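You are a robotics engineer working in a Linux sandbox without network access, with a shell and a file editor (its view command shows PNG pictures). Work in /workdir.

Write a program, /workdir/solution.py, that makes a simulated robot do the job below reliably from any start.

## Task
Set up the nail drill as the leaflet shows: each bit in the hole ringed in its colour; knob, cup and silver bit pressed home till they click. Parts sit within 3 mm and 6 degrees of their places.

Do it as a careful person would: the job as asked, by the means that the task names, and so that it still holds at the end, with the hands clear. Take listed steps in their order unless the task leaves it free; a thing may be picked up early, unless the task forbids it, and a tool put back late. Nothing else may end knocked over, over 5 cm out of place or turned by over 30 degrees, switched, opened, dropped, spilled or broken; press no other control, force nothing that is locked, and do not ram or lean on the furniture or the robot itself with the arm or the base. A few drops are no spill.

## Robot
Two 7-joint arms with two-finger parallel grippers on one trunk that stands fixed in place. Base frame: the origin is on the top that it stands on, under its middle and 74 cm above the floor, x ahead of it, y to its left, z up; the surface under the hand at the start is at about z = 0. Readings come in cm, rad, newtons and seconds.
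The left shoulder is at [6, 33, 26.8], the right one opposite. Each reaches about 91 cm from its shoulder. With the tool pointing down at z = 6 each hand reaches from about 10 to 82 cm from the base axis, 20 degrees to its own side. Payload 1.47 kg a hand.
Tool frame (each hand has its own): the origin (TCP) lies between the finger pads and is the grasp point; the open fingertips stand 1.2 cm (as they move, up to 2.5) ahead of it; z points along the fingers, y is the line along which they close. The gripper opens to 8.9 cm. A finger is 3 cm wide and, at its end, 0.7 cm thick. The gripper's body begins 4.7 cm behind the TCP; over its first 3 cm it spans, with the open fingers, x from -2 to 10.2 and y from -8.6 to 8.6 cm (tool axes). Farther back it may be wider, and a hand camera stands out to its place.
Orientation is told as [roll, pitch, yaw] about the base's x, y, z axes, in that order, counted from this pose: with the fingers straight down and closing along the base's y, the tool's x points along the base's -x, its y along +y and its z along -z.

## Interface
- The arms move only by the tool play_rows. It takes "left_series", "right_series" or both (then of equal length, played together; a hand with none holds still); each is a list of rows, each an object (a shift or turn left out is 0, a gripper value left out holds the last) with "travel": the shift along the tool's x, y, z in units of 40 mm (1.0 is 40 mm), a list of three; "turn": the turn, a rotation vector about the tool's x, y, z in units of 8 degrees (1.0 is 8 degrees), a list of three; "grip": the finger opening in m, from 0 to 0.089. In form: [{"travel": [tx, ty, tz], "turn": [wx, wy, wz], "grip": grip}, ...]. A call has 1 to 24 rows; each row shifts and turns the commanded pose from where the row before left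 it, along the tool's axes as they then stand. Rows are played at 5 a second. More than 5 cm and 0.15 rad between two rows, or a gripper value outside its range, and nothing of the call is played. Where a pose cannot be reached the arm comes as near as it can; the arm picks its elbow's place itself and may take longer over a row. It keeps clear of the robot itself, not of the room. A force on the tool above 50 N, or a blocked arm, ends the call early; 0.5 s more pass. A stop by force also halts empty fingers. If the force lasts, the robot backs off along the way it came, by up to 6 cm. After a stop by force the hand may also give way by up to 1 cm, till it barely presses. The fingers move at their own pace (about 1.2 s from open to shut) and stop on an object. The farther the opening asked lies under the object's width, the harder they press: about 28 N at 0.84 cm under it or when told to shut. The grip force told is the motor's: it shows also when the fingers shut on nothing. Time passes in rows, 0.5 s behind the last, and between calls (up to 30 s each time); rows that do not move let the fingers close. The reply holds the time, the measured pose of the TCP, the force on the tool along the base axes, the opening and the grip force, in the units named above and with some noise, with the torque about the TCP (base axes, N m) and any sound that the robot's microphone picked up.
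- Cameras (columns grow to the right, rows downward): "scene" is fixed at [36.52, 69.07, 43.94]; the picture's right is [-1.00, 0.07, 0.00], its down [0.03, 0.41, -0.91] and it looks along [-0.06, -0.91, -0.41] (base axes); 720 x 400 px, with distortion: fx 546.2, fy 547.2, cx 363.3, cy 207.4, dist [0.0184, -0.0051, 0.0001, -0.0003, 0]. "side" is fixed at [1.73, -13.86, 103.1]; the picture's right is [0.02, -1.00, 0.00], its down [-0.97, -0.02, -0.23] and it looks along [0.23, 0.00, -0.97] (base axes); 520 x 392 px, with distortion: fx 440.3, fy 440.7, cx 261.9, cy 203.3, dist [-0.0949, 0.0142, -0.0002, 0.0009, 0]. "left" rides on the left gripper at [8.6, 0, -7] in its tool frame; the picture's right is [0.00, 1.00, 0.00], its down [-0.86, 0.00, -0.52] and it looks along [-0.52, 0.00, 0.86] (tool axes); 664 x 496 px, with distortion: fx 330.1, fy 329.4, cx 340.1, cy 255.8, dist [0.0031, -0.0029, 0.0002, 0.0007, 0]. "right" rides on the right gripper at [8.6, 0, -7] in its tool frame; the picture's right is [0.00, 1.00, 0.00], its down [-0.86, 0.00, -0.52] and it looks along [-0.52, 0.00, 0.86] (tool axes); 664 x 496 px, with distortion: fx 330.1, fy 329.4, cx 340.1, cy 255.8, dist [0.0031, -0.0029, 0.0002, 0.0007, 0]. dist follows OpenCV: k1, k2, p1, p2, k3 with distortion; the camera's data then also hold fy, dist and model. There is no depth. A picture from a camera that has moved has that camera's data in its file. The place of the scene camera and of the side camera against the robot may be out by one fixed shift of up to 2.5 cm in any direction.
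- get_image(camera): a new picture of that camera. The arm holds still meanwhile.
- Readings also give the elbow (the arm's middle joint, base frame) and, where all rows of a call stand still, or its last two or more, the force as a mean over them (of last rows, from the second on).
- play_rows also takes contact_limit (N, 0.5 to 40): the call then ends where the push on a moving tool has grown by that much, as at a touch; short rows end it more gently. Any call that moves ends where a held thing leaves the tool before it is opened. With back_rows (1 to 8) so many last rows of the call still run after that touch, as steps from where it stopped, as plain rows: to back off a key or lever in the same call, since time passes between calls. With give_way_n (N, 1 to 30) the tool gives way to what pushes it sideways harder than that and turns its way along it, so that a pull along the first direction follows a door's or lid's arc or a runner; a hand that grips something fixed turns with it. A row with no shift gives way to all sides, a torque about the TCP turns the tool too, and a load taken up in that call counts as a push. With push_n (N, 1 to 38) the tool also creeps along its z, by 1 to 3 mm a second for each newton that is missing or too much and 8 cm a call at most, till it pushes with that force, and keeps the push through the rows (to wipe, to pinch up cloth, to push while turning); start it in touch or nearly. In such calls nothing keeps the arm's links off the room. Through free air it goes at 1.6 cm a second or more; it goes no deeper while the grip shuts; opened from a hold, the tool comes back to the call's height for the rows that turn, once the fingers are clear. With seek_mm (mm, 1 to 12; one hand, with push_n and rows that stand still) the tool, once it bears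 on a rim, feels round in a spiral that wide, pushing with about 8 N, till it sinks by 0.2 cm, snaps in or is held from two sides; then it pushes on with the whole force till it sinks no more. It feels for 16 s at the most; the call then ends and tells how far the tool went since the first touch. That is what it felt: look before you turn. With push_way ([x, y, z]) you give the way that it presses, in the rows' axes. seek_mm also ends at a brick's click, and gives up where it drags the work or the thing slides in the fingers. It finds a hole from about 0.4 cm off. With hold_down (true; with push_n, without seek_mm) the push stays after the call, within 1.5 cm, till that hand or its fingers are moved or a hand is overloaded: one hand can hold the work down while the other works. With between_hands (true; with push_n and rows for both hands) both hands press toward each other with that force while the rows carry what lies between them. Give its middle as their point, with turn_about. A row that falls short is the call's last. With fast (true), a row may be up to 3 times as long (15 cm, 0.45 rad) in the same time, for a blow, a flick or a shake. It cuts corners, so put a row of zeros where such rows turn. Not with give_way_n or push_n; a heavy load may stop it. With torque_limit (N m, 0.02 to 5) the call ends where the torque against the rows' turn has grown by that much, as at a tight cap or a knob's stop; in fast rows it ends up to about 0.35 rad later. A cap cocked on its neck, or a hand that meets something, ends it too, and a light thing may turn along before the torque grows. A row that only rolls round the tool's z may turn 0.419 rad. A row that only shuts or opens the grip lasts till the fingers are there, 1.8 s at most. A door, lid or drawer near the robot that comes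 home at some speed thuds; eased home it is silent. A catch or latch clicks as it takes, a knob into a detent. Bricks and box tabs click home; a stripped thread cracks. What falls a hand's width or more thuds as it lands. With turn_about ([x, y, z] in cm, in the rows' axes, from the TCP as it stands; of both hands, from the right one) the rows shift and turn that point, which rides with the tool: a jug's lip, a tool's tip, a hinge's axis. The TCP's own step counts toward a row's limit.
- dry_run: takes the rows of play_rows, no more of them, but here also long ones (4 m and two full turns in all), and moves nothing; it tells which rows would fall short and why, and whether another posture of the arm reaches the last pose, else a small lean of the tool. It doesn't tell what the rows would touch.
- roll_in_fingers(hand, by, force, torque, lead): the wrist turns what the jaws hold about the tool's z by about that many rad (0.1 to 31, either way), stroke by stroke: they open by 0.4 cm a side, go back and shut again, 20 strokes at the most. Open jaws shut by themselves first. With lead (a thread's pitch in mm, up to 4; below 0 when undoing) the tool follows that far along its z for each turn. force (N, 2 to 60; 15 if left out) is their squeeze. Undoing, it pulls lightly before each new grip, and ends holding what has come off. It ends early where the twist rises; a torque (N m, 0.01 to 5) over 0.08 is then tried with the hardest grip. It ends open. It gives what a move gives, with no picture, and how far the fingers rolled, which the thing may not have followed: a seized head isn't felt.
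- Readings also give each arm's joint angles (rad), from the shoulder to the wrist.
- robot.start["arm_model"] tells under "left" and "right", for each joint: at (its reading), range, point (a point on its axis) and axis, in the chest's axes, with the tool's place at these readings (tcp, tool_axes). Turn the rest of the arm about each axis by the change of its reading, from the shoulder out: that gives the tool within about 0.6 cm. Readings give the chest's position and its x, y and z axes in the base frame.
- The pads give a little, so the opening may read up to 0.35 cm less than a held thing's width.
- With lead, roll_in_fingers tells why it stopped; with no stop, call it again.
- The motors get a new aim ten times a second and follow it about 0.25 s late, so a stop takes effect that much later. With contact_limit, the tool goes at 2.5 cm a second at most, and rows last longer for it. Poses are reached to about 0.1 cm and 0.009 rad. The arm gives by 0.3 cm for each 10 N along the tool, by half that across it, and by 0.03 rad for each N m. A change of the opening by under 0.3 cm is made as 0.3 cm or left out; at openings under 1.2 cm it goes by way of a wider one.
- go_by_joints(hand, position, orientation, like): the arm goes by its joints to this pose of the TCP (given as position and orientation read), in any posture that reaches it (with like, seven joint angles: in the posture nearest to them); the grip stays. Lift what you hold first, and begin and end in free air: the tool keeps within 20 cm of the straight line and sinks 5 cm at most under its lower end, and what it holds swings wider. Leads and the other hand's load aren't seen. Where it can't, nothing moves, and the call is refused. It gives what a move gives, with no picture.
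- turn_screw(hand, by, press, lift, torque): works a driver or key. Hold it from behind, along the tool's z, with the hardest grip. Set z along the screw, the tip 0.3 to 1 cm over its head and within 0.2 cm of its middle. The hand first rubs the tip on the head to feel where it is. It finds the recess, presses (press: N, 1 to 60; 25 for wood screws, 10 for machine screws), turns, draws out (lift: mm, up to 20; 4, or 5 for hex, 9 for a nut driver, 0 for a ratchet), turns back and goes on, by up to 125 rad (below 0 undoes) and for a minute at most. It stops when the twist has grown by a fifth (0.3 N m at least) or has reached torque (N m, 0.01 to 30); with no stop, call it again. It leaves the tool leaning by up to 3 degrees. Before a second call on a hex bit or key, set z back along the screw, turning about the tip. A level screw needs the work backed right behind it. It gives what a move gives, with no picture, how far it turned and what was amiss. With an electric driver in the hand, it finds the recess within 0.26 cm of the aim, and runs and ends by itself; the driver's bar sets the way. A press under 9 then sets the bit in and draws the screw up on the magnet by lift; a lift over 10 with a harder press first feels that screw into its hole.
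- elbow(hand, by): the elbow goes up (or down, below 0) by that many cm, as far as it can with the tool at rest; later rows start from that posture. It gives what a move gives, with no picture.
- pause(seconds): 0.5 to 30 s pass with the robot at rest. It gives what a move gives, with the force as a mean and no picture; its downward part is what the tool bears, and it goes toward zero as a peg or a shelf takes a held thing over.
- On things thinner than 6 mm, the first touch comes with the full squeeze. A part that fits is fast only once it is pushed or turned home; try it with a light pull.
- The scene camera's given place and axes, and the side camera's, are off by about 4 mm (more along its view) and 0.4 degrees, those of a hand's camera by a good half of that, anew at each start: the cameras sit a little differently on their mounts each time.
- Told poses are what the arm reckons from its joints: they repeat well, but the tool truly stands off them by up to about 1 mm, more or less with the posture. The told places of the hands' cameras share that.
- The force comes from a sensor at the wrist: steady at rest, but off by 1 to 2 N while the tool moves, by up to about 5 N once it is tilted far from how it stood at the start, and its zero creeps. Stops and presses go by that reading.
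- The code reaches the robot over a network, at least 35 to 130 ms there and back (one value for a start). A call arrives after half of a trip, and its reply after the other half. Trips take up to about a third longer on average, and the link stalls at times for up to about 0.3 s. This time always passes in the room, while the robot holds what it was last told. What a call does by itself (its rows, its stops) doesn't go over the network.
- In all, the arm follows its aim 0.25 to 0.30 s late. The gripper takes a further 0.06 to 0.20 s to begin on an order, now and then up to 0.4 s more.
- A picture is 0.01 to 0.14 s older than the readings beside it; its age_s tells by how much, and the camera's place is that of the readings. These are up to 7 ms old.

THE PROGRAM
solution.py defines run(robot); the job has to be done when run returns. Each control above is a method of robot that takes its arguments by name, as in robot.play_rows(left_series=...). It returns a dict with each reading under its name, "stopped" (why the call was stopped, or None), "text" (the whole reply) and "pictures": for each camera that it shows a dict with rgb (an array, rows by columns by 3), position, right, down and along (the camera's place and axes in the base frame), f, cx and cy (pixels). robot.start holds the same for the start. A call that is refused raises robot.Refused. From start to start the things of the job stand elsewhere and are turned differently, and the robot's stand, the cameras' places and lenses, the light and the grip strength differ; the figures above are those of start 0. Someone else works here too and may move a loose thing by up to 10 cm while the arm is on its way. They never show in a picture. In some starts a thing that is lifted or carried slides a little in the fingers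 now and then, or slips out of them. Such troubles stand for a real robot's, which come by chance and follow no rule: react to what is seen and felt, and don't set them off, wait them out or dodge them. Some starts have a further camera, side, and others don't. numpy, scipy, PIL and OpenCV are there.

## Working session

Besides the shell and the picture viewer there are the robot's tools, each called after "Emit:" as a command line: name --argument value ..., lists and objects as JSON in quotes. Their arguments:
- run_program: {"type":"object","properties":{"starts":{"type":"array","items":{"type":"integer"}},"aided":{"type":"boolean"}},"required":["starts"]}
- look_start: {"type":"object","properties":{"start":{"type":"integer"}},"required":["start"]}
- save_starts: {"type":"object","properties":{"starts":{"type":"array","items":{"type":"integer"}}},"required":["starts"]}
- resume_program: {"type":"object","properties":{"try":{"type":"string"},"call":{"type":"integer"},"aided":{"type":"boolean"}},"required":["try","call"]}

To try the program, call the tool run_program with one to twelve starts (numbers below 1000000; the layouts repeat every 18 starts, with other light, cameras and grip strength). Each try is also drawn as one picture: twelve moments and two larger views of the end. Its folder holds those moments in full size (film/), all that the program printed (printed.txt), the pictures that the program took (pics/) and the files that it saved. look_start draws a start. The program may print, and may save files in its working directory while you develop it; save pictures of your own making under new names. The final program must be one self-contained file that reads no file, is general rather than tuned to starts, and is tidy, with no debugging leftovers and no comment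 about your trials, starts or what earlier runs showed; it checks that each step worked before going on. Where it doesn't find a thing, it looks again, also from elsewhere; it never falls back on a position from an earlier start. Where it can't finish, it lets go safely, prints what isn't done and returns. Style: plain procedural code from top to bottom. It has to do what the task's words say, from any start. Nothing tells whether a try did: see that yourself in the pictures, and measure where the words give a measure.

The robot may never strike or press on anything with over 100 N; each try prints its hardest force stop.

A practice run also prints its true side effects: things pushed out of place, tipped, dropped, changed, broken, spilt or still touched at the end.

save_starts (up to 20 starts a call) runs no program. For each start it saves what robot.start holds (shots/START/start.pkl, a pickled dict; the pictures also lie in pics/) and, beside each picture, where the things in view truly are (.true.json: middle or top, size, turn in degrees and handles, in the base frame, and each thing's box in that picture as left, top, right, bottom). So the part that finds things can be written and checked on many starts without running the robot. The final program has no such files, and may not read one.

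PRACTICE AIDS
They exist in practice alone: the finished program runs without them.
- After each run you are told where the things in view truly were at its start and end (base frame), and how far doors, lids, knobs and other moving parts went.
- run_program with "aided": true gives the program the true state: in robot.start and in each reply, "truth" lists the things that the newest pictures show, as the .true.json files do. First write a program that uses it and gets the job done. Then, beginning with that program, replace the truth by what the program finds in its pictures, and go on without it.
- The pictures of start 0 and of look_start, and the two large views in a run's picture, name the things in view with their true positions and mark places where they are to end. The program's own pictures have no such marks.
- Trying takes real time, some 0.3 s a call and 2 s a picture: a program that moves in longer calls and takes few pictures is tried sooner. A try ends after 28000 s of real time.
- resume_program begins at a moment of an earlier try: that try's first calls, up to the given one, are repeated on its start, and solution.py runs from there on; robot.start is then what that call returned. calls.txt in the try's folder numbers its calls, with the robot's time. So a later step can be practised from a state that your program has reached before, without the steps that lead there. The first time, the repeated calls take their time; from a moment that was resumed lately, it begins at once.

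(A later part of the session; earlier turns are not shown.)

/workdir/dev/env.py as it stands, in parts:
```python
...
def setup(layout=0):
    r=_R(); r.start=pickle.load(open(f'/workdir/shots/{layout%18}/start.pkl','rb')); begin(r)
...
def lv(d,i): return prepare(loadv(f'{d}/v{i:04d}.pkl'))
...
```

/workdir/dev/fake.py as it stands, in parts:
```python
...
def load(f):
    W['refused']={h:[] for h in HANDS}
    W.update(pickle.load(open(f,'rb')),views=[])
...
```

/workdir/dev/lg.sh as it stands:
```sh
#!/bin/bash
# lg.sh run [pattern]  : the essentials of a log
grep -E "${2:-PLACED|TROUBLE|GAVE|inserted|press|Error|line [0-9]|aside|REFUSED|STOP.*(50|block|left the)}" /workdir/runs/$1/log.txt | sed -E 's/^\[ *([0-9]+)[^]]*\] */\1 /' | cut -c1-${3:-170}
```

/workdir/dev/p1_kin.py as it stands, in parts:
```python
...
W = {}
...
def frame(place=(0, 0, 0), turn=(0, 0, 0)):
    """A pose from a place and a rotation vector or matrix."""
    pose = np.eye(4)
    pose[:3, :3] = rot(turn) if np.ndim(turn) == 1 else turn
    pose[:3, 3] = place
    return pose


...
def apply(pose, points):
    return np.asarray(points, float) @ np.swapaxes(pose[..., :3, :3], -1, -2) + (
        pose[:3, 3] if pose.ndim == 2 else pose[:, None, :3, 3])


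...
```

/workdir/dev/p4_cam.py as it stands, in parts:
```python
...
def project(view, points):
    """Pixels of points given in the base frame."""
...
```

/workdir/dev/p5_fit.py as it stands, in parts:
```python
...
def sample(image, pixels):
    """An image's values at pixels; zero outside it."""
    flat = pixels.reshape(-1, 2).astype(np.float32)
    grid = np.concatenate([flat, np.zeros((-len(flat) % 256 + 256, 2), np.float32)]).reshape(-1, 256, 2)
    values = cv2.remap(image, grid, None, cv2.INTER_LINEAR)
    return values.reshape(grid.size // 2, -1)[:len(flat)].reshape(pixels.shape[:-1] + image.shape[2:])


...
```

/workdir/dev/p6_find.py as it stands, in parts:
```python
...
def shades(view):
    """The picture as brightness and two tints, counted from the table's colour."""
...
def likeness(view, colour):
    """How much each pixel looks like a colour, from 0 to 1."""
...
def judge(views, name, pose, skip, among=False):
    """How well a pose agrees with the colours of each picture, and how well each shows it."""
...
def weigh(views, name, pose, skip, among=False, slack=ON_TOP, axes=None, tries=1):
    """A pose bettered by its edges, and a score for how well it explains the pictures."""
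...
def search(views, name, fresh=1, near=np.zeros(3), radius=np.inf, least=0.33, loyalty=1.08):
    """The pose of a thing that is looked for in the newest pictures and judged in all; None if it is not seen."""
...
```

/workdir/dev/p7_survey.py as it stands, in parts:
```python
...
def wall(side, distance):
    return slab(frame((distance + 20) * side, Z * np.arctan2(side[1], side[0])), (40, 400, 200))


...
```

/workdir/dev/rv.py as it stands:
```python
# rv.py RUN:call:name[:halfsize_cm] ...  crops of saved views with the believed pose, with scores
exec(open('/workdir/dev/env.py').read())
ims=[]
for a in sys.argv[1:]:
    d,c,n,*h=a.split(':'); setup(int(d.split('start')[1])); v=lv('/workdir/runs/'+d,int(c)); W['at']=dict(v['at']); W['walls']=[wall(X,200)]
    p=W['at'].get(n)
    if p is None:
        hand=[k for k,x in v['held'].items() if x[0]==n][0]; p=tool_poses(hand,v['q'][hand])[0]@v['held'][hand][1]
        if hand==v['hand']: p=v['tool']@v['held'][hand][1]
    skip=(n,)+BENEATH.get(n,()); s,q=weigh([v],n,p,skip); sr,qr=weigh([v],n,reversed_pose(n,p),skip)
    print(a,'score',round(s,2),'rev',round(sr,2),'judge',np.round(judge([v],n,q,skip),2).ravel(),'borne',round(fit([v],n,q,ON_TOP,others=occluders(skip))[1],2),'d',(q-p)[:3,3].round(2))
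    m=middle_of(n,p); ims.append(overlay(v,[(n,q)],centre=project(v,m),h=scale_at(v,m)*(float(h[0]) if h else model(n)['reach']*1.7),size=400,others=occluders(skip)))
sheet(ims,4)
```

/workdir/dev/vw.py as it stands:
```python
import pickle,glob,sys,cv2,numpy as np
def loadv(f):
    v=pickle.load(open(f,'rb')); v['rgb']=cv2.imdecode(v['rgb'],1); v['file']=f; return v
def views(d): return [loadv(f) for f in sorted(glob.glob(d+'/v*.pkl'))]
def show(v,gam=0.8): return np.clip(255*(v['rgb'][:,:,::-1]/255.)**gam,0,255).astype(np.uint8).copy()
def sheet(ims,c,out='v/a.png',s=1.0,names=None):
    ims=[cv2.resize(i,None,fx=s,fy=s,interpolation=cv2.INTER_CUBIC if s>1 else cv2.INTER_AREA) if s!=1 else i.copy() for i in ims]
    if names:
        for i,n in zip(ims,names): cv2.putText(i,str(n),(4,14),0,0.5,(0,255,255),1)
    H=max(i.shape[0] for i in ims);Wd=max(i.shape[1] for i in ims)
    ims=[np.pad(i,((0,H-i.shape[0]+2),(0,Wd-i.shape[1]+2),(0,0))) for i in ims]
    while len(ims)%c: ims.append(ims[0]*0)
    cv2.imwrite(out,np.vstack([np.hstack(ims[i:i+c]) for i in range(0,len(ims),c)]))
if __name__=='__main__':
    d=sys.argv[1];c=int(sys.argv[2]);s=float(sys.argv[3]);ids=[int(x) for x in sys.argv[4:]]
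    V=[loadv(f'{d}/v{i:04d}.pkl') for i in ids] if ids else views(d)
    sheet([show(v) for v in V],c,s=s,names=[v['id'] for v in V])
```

View /workdir/runs/023_start32/film.png

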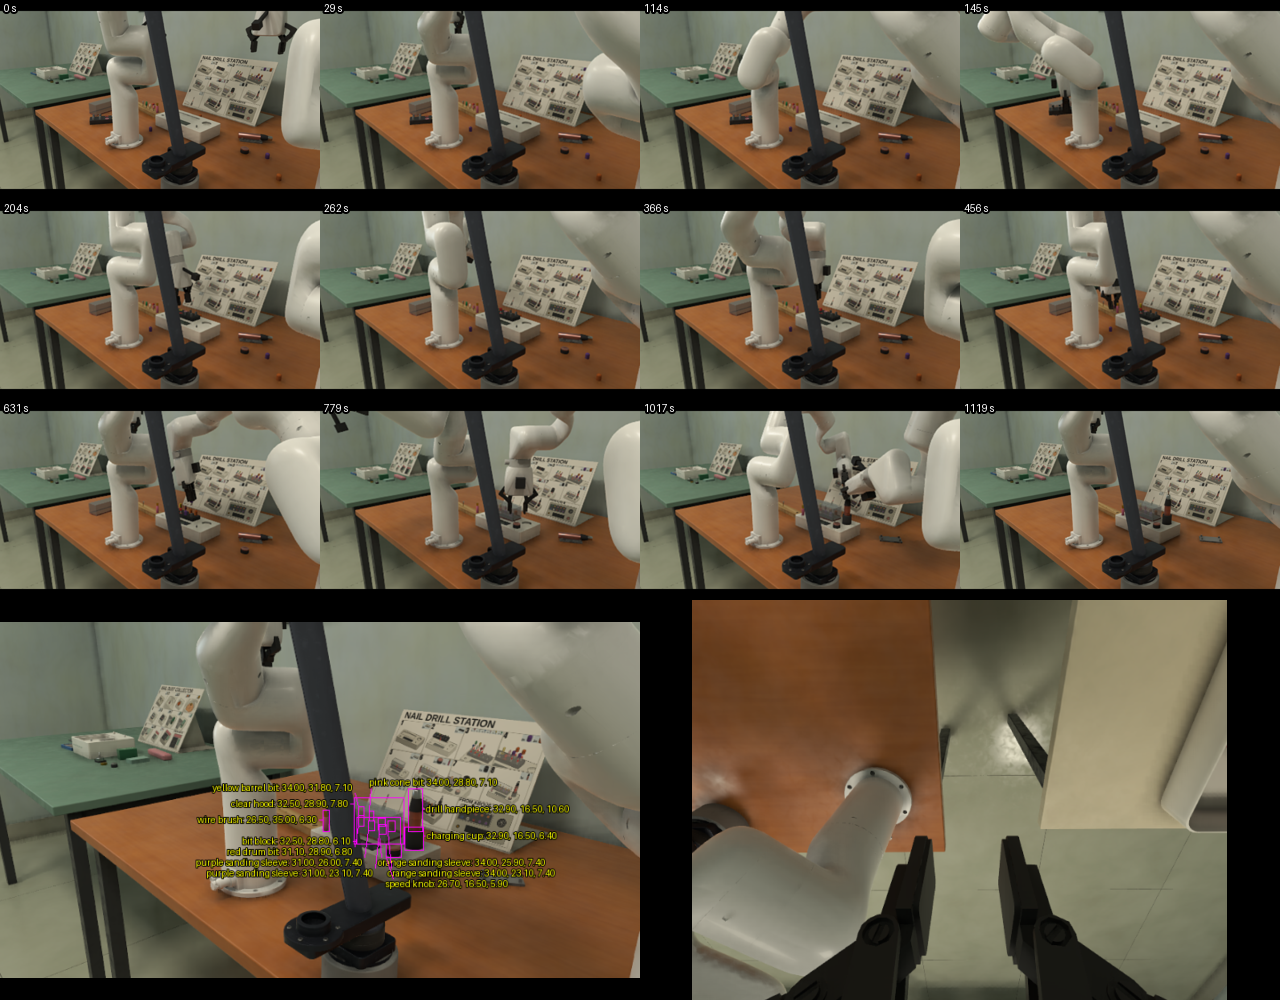

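```bash
cd /workdir && dev/lg.sh 023_start32 "TROUBLE|plan |recheck|found|hunt|rack|END|calib" 200 | awk '$1<182' | head -70; echo; dev/lg.sh 023_start32 "rack" 200 | awk '$1>600'
```

```text
7 calib left 0.83 [-0.05 -0.02  0.23]
14 calib right 0.8 [-0.   -0.04 -0.11]
23 found base 0.71 [30.5  24.76 -0.04] z[0. 0. 1.] yaw-90.1
25 found handpiece 0.63 [38.76  5.69  1.8 ] z[ 0.54 -0.84  0.  ] yaw32.8
25 found cup 0.61 [14.11 12.62  1.8 ] z[-0.99  0.13  0.  ] yaw-97.7
25 found knob 0.53 [31.13 -1.61  0.  ] z[0. 0. 1.] yaw-107.2
25 found purple sleeve 1 0.77 [32.93 -8.47  0.  ] z[0. 0. 1.] yaw-79.6
25 found purple sleeve 2 0.74 [18.89 33.92 -0.  ] z[0. 0. 1.] yaw-21.3
25 found orange sleeve 1 0.7 [46.03 29.8   0.  ] z[0. 0. 1.] yaw70.2
25 found orange sleeve 2 0.6 [ 23.63 -16.13   0.  ] z[0. 0. 1.] yaw172.8
25 hunt ['rack'] [24.  46.   0.5]
27 found rack 0.52 [34.5  60.99 -0.  ] z[0. 0. 1.] yaw-97.2
31 rack green bit []
31 rack yellow bit [0.06 0.06]
31 rack pink bit [0.09]
31 rack brush [0.04]
31 rack red bit []
31 rack blue bit []
31 rack white bit [0.14 0.27 0.22 0.21 0.23 0.21 0.18 0.12]
31 rack silver bit [0.19 0.28 0.23 0.23 0.24 0.23 0.24 0.21]
31 found block 0.61 [11.19 55.56  0.11] z[0. 0. 1.] yaw151.3
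31 found red bit 0.61 [41.97 56.71  0.66] z[0.22 0.97 0.  ] yaw167.2
31 found blue bit 0.66 [55.78 59.5   0.13] z[-0.98  0.12  0.13] yaw-96.7
31 found silver bit 0.38 [-2.96 67.11  0.14] z[0.98 0.17 0.1 ] yaw100.0
31 hunt ['hood', 'green bit', 'yellow bit', 'pink bit', 'brush', 'white bit'] [-2.  18.   0.5]
34 hunt ['hood', 'green bit', 'yellow bit', 'pink bit', 'brush', 'white bit'] [-2.  46.   0.5]
37 hunt ['hood', 'green bit', 'yellow bit', 'pink bit', 'brush', 'white bit'] [  2.  -20.    0.5]
40 hunt ['hood', 'green bit', 'yellow bit', 'pink bit', 'brush', 'white bit'] [66.  56.   0.5]
43 found white bit 0.5 [54.79 49.03  0.14] z[0.99 0.02 0.1 ] yaw91.0
43 hunt ['hood', 'green bit', 'yellow bit', 'pink bit', 'brush'] [68.   4.   0.5]
54 rack green bit [0.69]
54 rack yellow bit [0.57]
54 rack pink bit [0.1  0.64 0.19]
54 rack brush [0.31]
54 hunt ['hood'] [-4.  76.   0.5]
56 found hood 0.4 [18.57 69.37  0.  ] z[0. 0. 1.] yaw7.6
56 plan block left 3.0 6.6 [-0.    0.    3.43] z[ 0.  0. -1.] yaw180.0
60 recheck block 0.87 [11.19 55.56  0.11] z[0. 0. 1.] yaw151.3 -> [11.1  55.66  0.09] z[0. 0. 1.] yaw150.7
65 TROUBLE the left arm was stopped on its way: stopped (left hand): the held thing left the tool; the commanded pose is now the measured one
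67 hunt ['block'] [ 8.  54.   0.5]
70 found block 0.68 [11.1  55.08  0.03] z[0. 0. 1.] yaw158.9
70 plan block left 3.9 6.6 [-0.45  0.    3.37] z[ 0.26  0.   -0.97] yaw0.0
74 recheck block 0.85 [11.1  55.08  0.03] z[0. 0. 1.] yaw158.9 -> [11.05 54.98  0.11] z[0. 0. 1.] yaw159.0
86 track base [   0.73    0.88 1588.01] try 0 first 0.73 moved [-0.19 -0.01 -0.04] [0.   0.   0.31]
86 track base [   0.74    0.87 1029.21] try 0 first 0.74 moved [0.01 0.06 0.  ] [-0.13 -0.01  0.09]
86 track block [   0.67    0.9  2366.69] try 0 first 0.67 moved [ 0.05  0.01 -0.02] [-0.17  0.5  -0.07]
90 track base [   0.64    0.79 1195.33] try 0 first 0.64 moved [ 0.08 -0.08 -0.11] [ 0.    0.   -0.04]
90 track base [  0.72   0.87 771.55] try 0 first 0.72 moved [ 0.02  0.07 -0.06] [-0.12 -0.04  0.09]
90 track block [   0.72    0.91 2345.01] try 0 first 0.72 moved [ 0.01 -0.02  0.02] [0.15 0.04 0.01]
94 track base [   0.72    0.88 1194.08] try 0 first 0.72 moved [0.1  0.06 0.01] [0.   0.   0.06]
94 track base [  0.75   0.89 752.67] try 0 first 0.75 moved [-0.04  0.04  0.06] [-0.13  0.03  0.04]
94 track block [   0.73    0.92 2155.73] try 0 first 0.73 moved [-0.01  0.    0.01] [-0.17  1.27 -0.02]
99 track base [   0.72    0.86 1490.66] try 0 first 0.72 moved [ 0.03 -0.04 -0.08] [ 0.    0.   -0.06]
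99 track base [  0.71   0.85 872.34] try 0 first 0.71 moved [-0.02  0.08  0.04] [-0.14 -0.02  0.03]
99 track block [   0.77    0.95 2508.15] try 0 first 0.77 moved [0.04 0.09 0.06] [-0.06  0.24 -0.24]
105 plan red bit left 2.9 2.8 [-2.01  0.    4.44] z[ 0.56  0.   -0.83] yaw180.0
108 recheck red bit 0.69 [41.97 56.71  0.66] z[0.22 0.97 0.  ] yaw167.2 -> [41.99 56.81  0.65] z[0.22 0.98 0.  ] yaw167.4
118 track block [   0.71    0.91 2410.89] try 0 first 0.71 moved [ 0.02 -0.06 -0.01] [0.   0.   0.02]
118 track block [  0.72   0.92 856.17] try 0 first 0.72 moved [-0.04 -0.11 -0.05] [ 0.07 -0.05  0.13]
118 track red bit [  0.62   0.9  310.84] try 0 first 0.62 moved [0.01 0.01 0.04] [ 0.35 -0.09 -0.  ]
122 track block [   0.64    0.89 2463.98] try 0 first 0.64 moved [ 0.04 -0.04 -0.02] [0.   0.   0.02]
122 track block [  0.71   0.92 831.95] try 0 first 0.71 moved [-0.02 -0.09 -0.02] [ 0.12 -0.02  0.09]
122 track red bit [  0.64   0.88 298.88] try 0 first 0.64 moved [0.01 0.02 0.03] [ 0.48 -0.22  0.  ]
125 track block [   0.69    0.9  2207.79] try 0 first 0.69 moved [-0.01 -0.03 -0.04] [0.   0.   0.02]
125 track block [  0.7    0.88 656.16] try 0 first 0.7 moved [-0.   -0.06  0.02] [ 0.17 -0.05  0.09]
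125 track red bit [  0.66   0.93 182.  ] try 0 first 0.66 moved [ 0.   -0.   -0.03] [ 0.02 -0.15 -0.  ]
130 track block [   0.69    0.92 2376.62] try 0 first 0.69 moved [ 0.01 -0.09 -0.03] [ 0.    0.   -0.01]
130 track block [  0.73   0.93 793.03] try 0 first 0.73 moved [-0.02 -0.09 -0.02] [ 0.08 -0.04  0.1 ]
130 track red bit [  0.75   0.96 252.24] try 0 first 0.75 moved [-0.04 -0.09 -0.01] [ 1.22 -0.5  -0.  ]
130 plan blue bit left 3.1 2.7 [-1.89  0.    4.65] z[ 0.45  0.   -0.9 ] yaw180.0

609 track cup [  0.78   0.93 314.55] try 0 first 0.78 moved [ 0.01 -0.01 -0.08] [0. 0. 0.]
609 track cup [  0.79   0.93 220.16] try 0 first 0.79 moved [-0.01  0.01 -0.02] [-0.   -0.01  0.02]
609 track handpiece [   0.63    0.83 1266.69] try 0 first 0.63 moved [-0.04  0.05  0.22] [ 0.07 -0.45 -0.  ]
613 track cup [  0.78   0.93 223.56] try 0 first 0.78 moved [ 0.01  0.01 -0.02] [0. 0. 0.]
613 track cup [  0.82   0.97 153.48] try 0 first 0.82 moved [-0.01  0.   -0.03] [ 0.02 -0.01  0.02]
613 track handpiece [   0.66    0.88 1211.49] try 0 first 0.66 moved [-0.03  0.03  0.01] [ 0.06 -0.12  0.  ]
617 track cup [  0.71   0.86 163.31] try 0 first 0.71 moved [ 0.01 -0.03  0.03] [0. 0. 0.]
617 track cup [  0.73   0.86 116.95] try 0 first 0.73 moved [ 0.05  0.   -0.01] [-0.    0.11  0.02]
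617 track handpiece [  0.54   0.74 939.38] try 0 first 0.54 moved [ 0.04 -0.01 -0.04] [-0.21  0.03  0.  ]
622 track cup [  0.75   0.89 240.25] try 0 first 0.75 moved [ 0.   -0.01 -0.04] [0. 0. 0.]
622 track cup [  0.79   0.93 138.47] try 0 first 0.79 moved [-0.02  0.03 -0.02] [-0.05 -0.04 -0.  ]
622 track handpiece [  0.68   0.91 767.31] try 0 first 0.68 moved [0.05 0.03 0.09] [-0.07  0.42 -0.  ]
653 rack silver bit [0.27 0.26 0.26 0.44 0.25 0.25 0.26 0.23]
655 review rack [0.71] [8.31] [33.67 56.4   0.15] z[0. 0. 1.] yaw-95.9 -> [33.66 56.42  0.14] z[0. 0. 1.] yaw-95.9
655 rack silver bit [0.48]
668 track handpiece [  0.6    0.77 649.  ] try 0 first 0.6 moved [ 0.07 -0.04 -0.13] [-0.77 -0.13 -0.  ]
668 track handpiece [  0.72   0.92 350.14] try 0 first 0.72 moved [ 0.02  0.08 -0.02] [-0.13 -0.06  0.18]
668 track silver bit [  0.59   0.77 256.3 ] try 0 first 0.59 moved [ 0.07 -0.02  0.01] [-0.2  -1.76  0.  ]
672 track handpiece [  0.61   0.77 699.19] try 0 first 0.61 moved [ 0.   -0.04 -0.  ] [-0.03 -0.05  0.  ]
672 track handpiece [  0.7    0.88 347.34] try 0 first 0.7 moved [ 0.    0.08 -0.02] [-0.14 -0.08  0.14]
672 track silver bit [  0.67   0.92 214.76] try 0 first 0.67 moved [-0.01  0.01 -0.05] [ 0.19  0.47 -0.  ]
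675 track handpiece [  0.6    0.75 628.93] try 0 first 0.6 moved [-0.01 -0.06  0.01] [ 0.15 -0.07 -0.  ]
675 track handpiece [  0.75   0.95 331.09] try 0 first 0.75 moved [-0.01  0.1  -0.01] [-0.16 -0.1   0.16]
675 track silver bit [  0.63   0.87 139.79] try 0 first 0.63 moved [ 0.03  0.01 -0.01] [ 0.13 -0.11  0.  ]
681 track handpiece [  0.62   0.79 629.41] try 0 first 0.62 moved [-0.06 -0.05 -0.07] [-0.   -0.03  0.  ]
681 track handpiece [  0.73   0.92 326.69] try 0 first 0.73 moved [ 0.01  0.09 -0.02] [-0.14 -0.06  0.14]
681 track silver bit [  0.7    0.94 230.36] try 0 first 0.7 moved [-0.03 -0.01 -0.01] [ 0.25 -0.06  0.  ]
```

```bash
cd /workdir && dev/lg.sh 023_start41 "TROUBLE|plan |recheck|found|hunt|END|aside|PLACED" 200 | awk '$1>30' | head -60; dev/lg.sh 023_start34 "TROUBLE|plan |aside|stand_at|REFUSED" 150 | head -70
```

```text
32 found red bit 0.67 [45.7  6.6  0.6] z[-0.12 -0.99  0.  ] yaw-6.7
32 found blue bit 0.4 [32.52 48.62  0.13] z[0.99 0.   0.13] yaw90.0
32 plan block right 2.7 6.6 [0.45 0.   3.37] z[-0.26  0.   -0.97] yaw0.0
38 recheck block 0.7 [ 7.3  19.12  0.03] z[0. 0. 1.] yaw-52.9 -> [ 7.09 19.18 -0.42] z[0. 0. 1.] yaw-52.8
65 PLACED block 0.76 [-0.01  0.03  0.07] z[-0.01 -0.    1.  ] yaw-0.2
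69 plan red bit left 2.8 2.8 [-2.01  0.    4.44] z[ 0.56  0.   -0.83] yaw180.0
72 recheck red bit 0.89 [45.7  6.6  0.6] z[-0.12 -0.99  0.  ] yaw-6.7 -> [45.85  6.51  0.6 ] z[-0.15 -0.99  0.  ] yaw-8.4
76 REFUSED go_by_joints it found no way there; nothing moved [ 1.23 -0.33 -0.11  2.72 -0.96  0.71 -1.29]
93 PLACED red bit 0.69 [-0.07 -0.03 -0.03] z[-0.02 -0.    1.  ] yaw90.0
93 plan blue bit left inf 2.7 [-2.33  0.    2.59] z[0.79 0.   0.61] yaw0.0
93 TROUBLE there is no way to take the blue bit
93 plan blue bit left inf 2.7 [-2.33  0.    2.59] z[0.79 0.   0.61] yaw0.0
93 TROUBLE there is no way to take the blue bit
93 plan blue bit left inf 2.7 [-2.33  0.    2.59] z[0.79 0.   0.61] yaw0.0
93 TROUBLE there is no way to take the blue bit
100 hunt ['blue bit'] [40.  60.   0.5]
105 hunt ['blue bit'] [34.  48.   0.5]
107 found blue bit 0.61 [32.98 47.02  0.12] z[0.85 0.51 0.13] yaw120.9
107 plan blue bit left 11.4 1.9 [-2.2   0.    4.08] z[1.   0.   0.01] yaw180.0
109 recheck blue bit 0.85 [32.98 47.02  0.12] z[0.85 0.51 0.13] yaw120.9 -> [33.01 46.93  0.12] z[0.85 0.51 0.13] yaw121.2
109 plan blue bit left inf 2.7 [-2.33  0.    2.59] z[0.79 0.   0.61] yaw0.0
109 TROUBLE there is no way to take the blue bit
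109 plan blue bit left inf 2.7 [-2.33  0.    2.59] z[0.79 0.   0.61] yaw0.0
109 TROUBLE there is no way to take the blue bit
115 hunt ['blue bit'] [40.  60.   0.5]
120 hunt ['blue bit'] [34.  48.   0.5]
122 hunt ['blue bit'] [ 4.  50.   0.5]
124 hunt ['blue bit'] [34.  74.   0.5]
126 hunt ['blue bit'] [50.  32.   0.5]
132 hunt ['blue bit'] [68.  64.   0.5]
134 hunt ['blue bit'] [18.  84.   0.5]
136 hunt ['blue bit'] [64.  24.   0.5]
139 hunt ['blue bit'] [14.   2.   0.5]
141 hunt ['blue bit'] [-4.  76.   0.5]
144 hunt ['blue bit'] [ 2.  26.   0.5]
147 hunt ['blue bit'] [42.  -8.   0.5]
155 hunt ['blue bit'] [ 4.  40.   0.5]
157 hunt ['blue bit'] [50.  84.   0.5]
159 hunt ['blue bit'] [ 22.  -20.    0.5]
162 hunt ['blue bit'] [-12.    6.    0.5]
169 hunt ['blue bit'] [52.  22.   0.5]
175 hunt ['blue bit'] [ 54.  -40.    0.5]
178 hunt ['blue bit'] [54.  68.   0.5]
181 hunt ['blue bit'] [-12.   50.    0.5]
184 found blue bit 0.41 [-3.18 69.95  0.13] z[ 0.99 -0.03  0.13] yaw88.1
184 plan blue bit left 3.1 2.7 [-1.89  0.    4.65] z[ 0.45  0.   -0.9 ] yaw180.0
187 recheck blue bit 0.33 [-3.18 69.95  0.13] z[ 0.99 -0.03  0.13] yaw88.1 -> None
187 TROUBLE the blue bit is not where it was
187 hunt ['blue bit'] [ 0.  66.   0.5]
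189 hunt ['blue bit'] [14.  68.   0.5]
191 hunt ['blue bit'] [-12.   56.    0.5]
193 hunt ['blue bit'] [26.  72.   0.5]
195 hunt ['blue bit'] [ 8.  78.   0.5]
201 hunt ['blue bit'] [-8.  50.   0.5]
203 hunt ['blue bit'] [-6.  22.   0.5]
205 hunt ['blue bit'] [42.  58.   0.5]
208 hunt ['blue bit'] [-10.   84.    0.5]
210 hunt ['blue bit'] [14.  32.   0.5]
213 hunt ['blue bit'] [60.  64.   0.5]
215 hunt ['blue bit'] [ 8.  40.   0.5]
29 plan block left 0.8 6.6 [-0.    0.    3.43] z[ 0.  0. -1.] yaw0.0
56 plan red bit left 3.4 2.8 [-2.01  0.    4.44] z[ 0.56  0.   -0.83] yaw180.0
82 plan blue bit right 3.8 2.7 [-2.06  0.    4.39] z[ 0.57  0.   -0.82] yaw180.0
114 plan green bit right 0.7 2.6 [-0.    0.    5.21] z[ 0.  0. -1.] yaw180.0
143 plan yellow bit left 1.3 2.6 [-0.    0.    5.36] z[ 0.  0. -1.] yaw180.0
155 REFUSED go_by_joints it found no way there; nothing moved [ 0.99 -0.32 -0.38  2.56  0.78  0.39  0.62]
155 REFUSED go_by_joints it found no way there; nothing moved [ 1.06 -0.32 -0.59  2.55  1.25  0.1   0.94]
156 REFUSED go_by_joints it found no way there; nothing moved [ 1.6  -1.   -0.46  2.24  0.98  0.28  0.75]
176 plan pink bit right 1.4 2.5 [-0.    0.    4.95] z[ 0.  0. -1.] yaw180.0
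211 plan white bit right 0.5 2.4 [-0.   0.   5.1] z[ 0.  0. -1.] yaw180.0
244 plan orange sleeve 1 left 0.9 2.9 [-0.    0.    3.46] z[ 0.  0. -1.] yaw180.0
275 plan purple sleeve 1 left 5.8 2.9 [-1.01  0.    3.19] z[ 0.5   0.   -0.87] yaw180.0
277 REFUSED go_by_joints it found no way there; nothing moved [1.15 0.92 0.16 1.17 0.44 1.13 1.3 ]
278 REFUSED go_by_joints it found no way there; nothing moved [1.15 0.92 0.16 1.17 0.44 1.13 1.3 ]
279 REFUSED go_by_joints it found no way there; nothing moved [1.15 0.92 0.16 1.17 0.44 1.13 1.3 ]
280 REFUSED go_by_joints it found no way there; nothing moved [1.15 0.92 0.16 1.17 0.44 1.13 1.3 ]
280 TROUBLE the left arm has no free way
280 plan purple sleeve 1 right 6.1 2.9 [-1.01  0.    3.19] z[ 0.5   0.   -0.87] yaw180.0
287 REFUSED go_by_joints it found no way there; nothing moved [ 2.   -0.95 -1.6   2.71  2.36 -1.24 -2.15]
288 REFUSED go_by_joints it found no way there; nothing moved [ 2.   -0.95 -1.6   2.71  2.36 -1.24 -2.15]
288 REFUSED go_by_joints it found no way there; nothing moved [ 1.96 -0.93 -1.53  2.7   2.42 -1.27 -2.18]
288 REFUSED go_by_joints it found no way there; nothing moved [ 1.94 -0.93 -1.5   2.69  2.44 -1.29 -2.19]
288 TROUBLE the right arm has no free way
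288 plan purple sleeve 1 right 6.3 2.9 [-1.01  0.    3.19] z[ 0.5   0.   -0.87] yaw180.0
288 REFUSED go_by_joints it found no way there; nothing moved [ 1.54 -0.87 -1.6   2.68  2.51 -1.07 -1.98]
288 REFUSED go_by_joints it found no way there; nothing moved [ 1.73 -0.89 -1.53  2.68  2.49 -1.19 -2.09]
288 REFUSED go_by_joints it found no way there; nothing moved [ 1.83 -0.91 -1.5   2.68  2.48 -1.25 -2.15]
289 REFUSED go_by_joints it found no way there; nothing moved [ 1.83 -0.91 -1.5   2.68  2.48 -1.25 -2.15]
290 REFUSED go_by_joints it found no way there; nothing moved [ 1.54 -0.87 -1.6   2.68  2.51 -1.07 -1.98]
291 REFUSED go_by_joints it found no way there; nothing moved [ 1.54 -0.87 -1.6   2.68  2.51 -1.07 -1.98]
292 REFUSED go_by_joints it found no way there; nothing moved [ 1.54 -0.87 -1.6   2.68  2.51 -1.07 -1.98]
292 REFUSED go_by_joints it found no way there; nothing moved [ 1.57 -0.89 -1.54  2.67  2.53 -1.13 -2.  ]
292 TROUBLE the right arm has no free way
296 plan purple sleeve 1 left 7.1 2.9 [-1.01  0.    3.19] z[ 0.5   0.   -0.87] yaw180.0
325 plan orange sleeve 2 left 2.7 2.9 [-0.    0.    3.46] z[ 0.  0. -1.] yaw180.0
354 plan purple sleeve 2 left 9.8 2.9 [-1.01  0.    3.19] z[ 0.5   0.   -0.87] yaw180.0
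365 REFUSED go_by_joints it found no way there; nothing moved [ 0.77  0.08 -0.29  1.98 -1.32  0.29  0.02]
366 REFUSED go_by_joints it found no way there; nothing moved [ 0.77  0.08 -0.29  1.98 -1.32  0.29  0.02]
367 REFUSED go_by_joints it found no way there; nothing moved [ 0.77  0.08 -0.29  1.98 -1.32  0.29  0.02]
389 plan hood right 0.6 7.3 [-0.    0.    5.36] z[ 0.  0. -1.] yaw180.0
419 plan knob left 0.9 4.4 [-0.  0.  3.] z[ 0.  0. -1.] yaw180.0
424 TROUBLE the right arm has no free way
424 plan knob left 1.0 4.4 [-0.  0.  3.] z[ 0.  0. -1.] yaw180.0
428 TROUBLE the right arm has no free way
428 plan knob left 1.0 4.4 [-0.  0.  3.] z[ 0.  0. -1.] yaw180.0
432 TROUBLE the right arm has no free way
436 plan knob left 1.1 4.4 [-0.  0.  3.] z[ 0.  0. -1.] yaw180.0
470 plan brush right 0.4 2.8 [-0.    0.    5.81] z[ 0.  0. -1.] yaw180.0
500 plan cup right 3.5 5.2 [-1.23  0.    4.33] z[ 0.96  0.   -0.28] yaw0.0
535 plan handpiece right 1.2 4.0 [-1.93  0.    6.85] z[ 0.85  0.   -0.53] yaw0.0
549 REFUSED go_by_joints it found no way there; nothing moved [-0.77 -0.52  0.12  2.4  -1.14  0.76 -1.84]
549 REFUSED go_by_joints it found no way there; nothing moved [-0.77 -0.4   0.17  2.46 -1.58  0.39 -2.25]
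573 plan silver bit right 0.5 2.3 [-0.    0.    5.24] z[ 0.  0. -1.] yaw180.0
```

```bash
cd /workdir && python - <<'EOF'
import pickle
L=pickle.load(open('/workdir/dev/layouts0.pkl','rb'))
print(type(L), list(L.keys())[:3] if isinstance(L,dict) else len(L))
x=L[5]; print(x if not isinstance(x,dict) else {k:v for k,v in x.items() if 'blue' in k or 'rack' in k or 'strip' in k})
EOF
grep -E "found (blue|rack)|recheck blue|plan blue" runs/020_start5/log.txt runs/019_start5/log.txt | cut -c1-220; python dev/rv.py "023_start41:109:blue bit:5" "023_start32:27:rack" "023_start32:29:rack" "023_start32:31:rack" 2>&1 | tail -5
```

```text
<class 'dict'> [0, 1, 2]
{'blue bit': array([[ 0.57357644,  0.09982952, -0.81304621, 36.00413549],
       [-0.81915204,  0.06990138, -0.56930108, 48.95320701],
       [ 0.        ,  0.99254615,  0.12186934,  0.17454171],
       [ 0.        ,  0.        ,  0.        ,  1.        ]])}
runs/020_start5/log.txt:[  27   35.8    83 cpu   9] found rack 0.61 [35.17 33.85  0.01] z[0. 0. 1.] yaw-83.4
runs/020_start5/log.txt:[  31   64.4   911 cpu  84] found blue bit 0.62 [33.01 47.01  0.12] z[0.85 0.5  0.13] yaw120.5
runs/020_start5/log.txt:[ 106  234.7  1174 cpu 107] plan blue bit left 6.1 1.9 [-2.2   0.    4.08] z[1.   0.   0.01] yaw0.0
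runs/020_start5/log.txt:[ 109  243.3  1182 cpu 108] recheck blue bit 0.67 [33.01 47.01  0.12] z[0.85 0.5  0.13] yaw120.5 -> [33.   46.86  0.12] z[0.82 0.55 0.13] yaw123.8
runs/020_start5/log.txt:[ 119  271.6  1222 cpu 110] plan blue bit left 4.1 2.7 [-2.09  0.    3.79] z[ 0.96  0.   -0.27] yaw0.0
runs/020_start5/log.txt:[ 122  278.2  1231 cpu 110] recheck blue bit 0.84 [47.3   5.25  0.06] z[-0.7  -0.7   0.13] yaw-134.3 -> [47.39  5.15  0.06] z[-0.72 -0.68  0.13] yaw-136.3
runs/019_start5/log.txt:[  27   35.5    65 cpu   9] found rack 0.61 [35.15 33.86  0.01] z[0. 0. 1.] yaw-83.4
runs/019_start5/log.txt:[  31   59.7   117 cpu  32] found blue bit 0.56 [33.21 46.74  0.12] z[0.8  0.59 0.13] yaw126.3
Traceback (most recent call last):
  File "/workdir/dev/rv.py", line 8, in <module>
    hand=[k for k,x in v['held'].items() if x[0]==n][0]; p=tool_poses(hand,v['q'][hand])[0]@v['held'][hand][1]
         ~~~~~~~~~~~~~~~~~~~~~~~~~~~~~~~~~~~~~~~~~~~^^^
IndexError: list index out of range
```

```bash
cd /workdir && python dev/rv.py "023_start41:109:blue bit:5" "023_start41:107:rack" "023_start32:29:rack" "023_start32:31:rack" 2>&1 | tail -5
```

```text
023_start41:109:blue bit:5 score 0.79 rev 0.12 judge [ 0.81 12.55] borne 0.93 d [ 0.04 -0.09 -0.  ]
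023_start41:107:rack score 0.54 rev 0.57 judge [0.74 0.36] borne 0.94 d [-0.1   0.21 -0.  ]
023_start32:29:rack score 0.29 rev 0.28 judge [0.42 4.26] borne 0.72 d [-0.25 -0.05  0.  ]
023_start32:31:rack score 0.42 rev 0.41 judge [0.59 4.39] borne 0.64 d [ 0.18  0.04 -0.  ]
```

View /workdir/v/a.png

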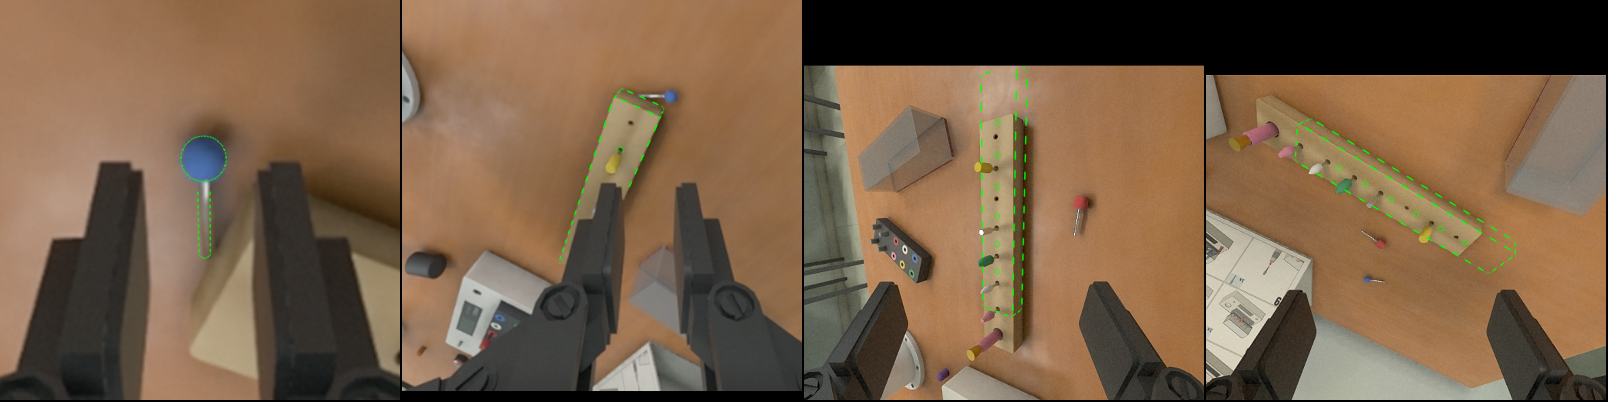

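```bash
cd /workdir && cat > dev/t52.py <<'EOF'
exec(open('/workdir/dev/env.py').read())
d='/workdir/runs/023_start32'; setup(32)
V=[lv(d,i) for i in (27,29,31)]
W['at']=dict(V[1]['at']); W['walls']=[wall(X,200)]
true=frame((33.66,56.42,0),Z*np.radians(-95.9))
for v in V: shades(v); print(W['table colour'])
for vs in ([V[0]],[V[1]],V[1:]):
    for rep in range(3):
        p=search(vs,'rack',near=W['at']['rack'][:3,3],radius=11)
        print([(round(s,2),None if q is None else q[:2,3].round(1)) for s,q in W['found']])
    print('true',weigh(vs,'rack',true,('rack',))[0],judge(vs,'rack',true,('rack',)))
for v in V:
    px=project(v,apply(true,[(x,y,2) for x in np.linspace(-12,12,9) for y in (-1.5,1.5)]))
    print(np.median(sample(shades(v),px),0), np.median(sample(likeness(v,'wood'),px)))
sheet([cv2.cvtColor((likeness(v,'wood')*255).astype(np.uint8),cv2.COLOR_GRAY2BGR) for v in V]+[show(v,1) for v in V],3,s=0.7)
EOF
python dev/t52.py
```

```text
{'left': array([4.769, 4.28 , 3.656], dtype=float32)}
{'left': array([4.935, 4.454, 3.878], dtype=float32)}
{'left': array([4.92 , 4.438, 3.817], dtype=float32)}
[(0.33, None), (np.float64(0.62), array([34.2, 61. ])), (np.float64(0.5), array([34.5, 61. ])), (np.float64(0.44), array([34.3, 57.7])), (np.float64(0.58), array([33.9, 57.6]))]
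[(0.33, None), (np.float64(0.62), array([34.2, 61. ])), (np.float64(0.44), array([34. , 56.8])), (np.float64(0.51), array([34.5, 60.9])), (np.float64(0.49), array([34.1, 57.9]))]
[(0.33, None), (np.float64(0.63), array([34.3, 61. ])), (np.float64(0.54), array([34. , 56.4])), (np.float64(0.54), array([34.1, 59.1])), (np.float64(0.56), array([33.8, 57. ]))]
true 0.5902846976062333 (array([0.712]), array([3.102]))
[(0.33, None), (np.float64(0.35), array([34.1, 61. ])), (np.float64(0.28), array([32.4, 56.5])), (np.float64(0.28), array([32.4, 56.5])), (np.float64(0.3), array([32.5, 58. ]))]
[(0.33, None), (np.float64(0.35), array([34.1, 61. ])), (np.float64(0.28), array([32.3, 56.5])), (np.float64(0.41), array([33.6, 56.4])), (np.float64(0.28), array([32.4, 56.5]))]
[(0.33, None), (np.float64(0.35), array([34.1, 61. ])), (np.float64(0.29), array([32.4, 56.5])), (np.float64(0.28), array([32.4, 56.5])), (np.float64(0.27), array([32.1, 54.6]))]
true 0.35026844720781297 (array([0.376]), array([3.92]))
[(0.33, None), (np.float64(0.4), array([34.2, 61. ])), (np.float64(0.42), array([33.8, 57.1])), (np.float64(0.34), array([34. , 57.8])), (np.float64(0.35), array([33.9, 56.9]))]
[(0.33, None), (np.float64(0.41), array([34.2, 61.1])), (np.float64(0.4), array([33.8, 57.3])), (np.float64(0.42), array([33.8, 57.5])), (np.float64(0.38), array([33.4, 53.4]))]
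[(0.33, None), (np.float64(0.4), array([34.2, 61.1])), (np.float64(0.44), array([33.8, 57.5])), (np.float64(0.43), array([33.7, 56.5])), (np.float64(0.38), array([33.8, 57.4]))]
true 0.3977066754700005 (array([0.376, 0.561]), array([3.92 , 4.661]))
[ 0.204 -0.235  0.097] 0.932298
[ 0.36  -0.295  0.196] 0.8163156
[ 0.232 -0.259  0.116] 0.9383349
```

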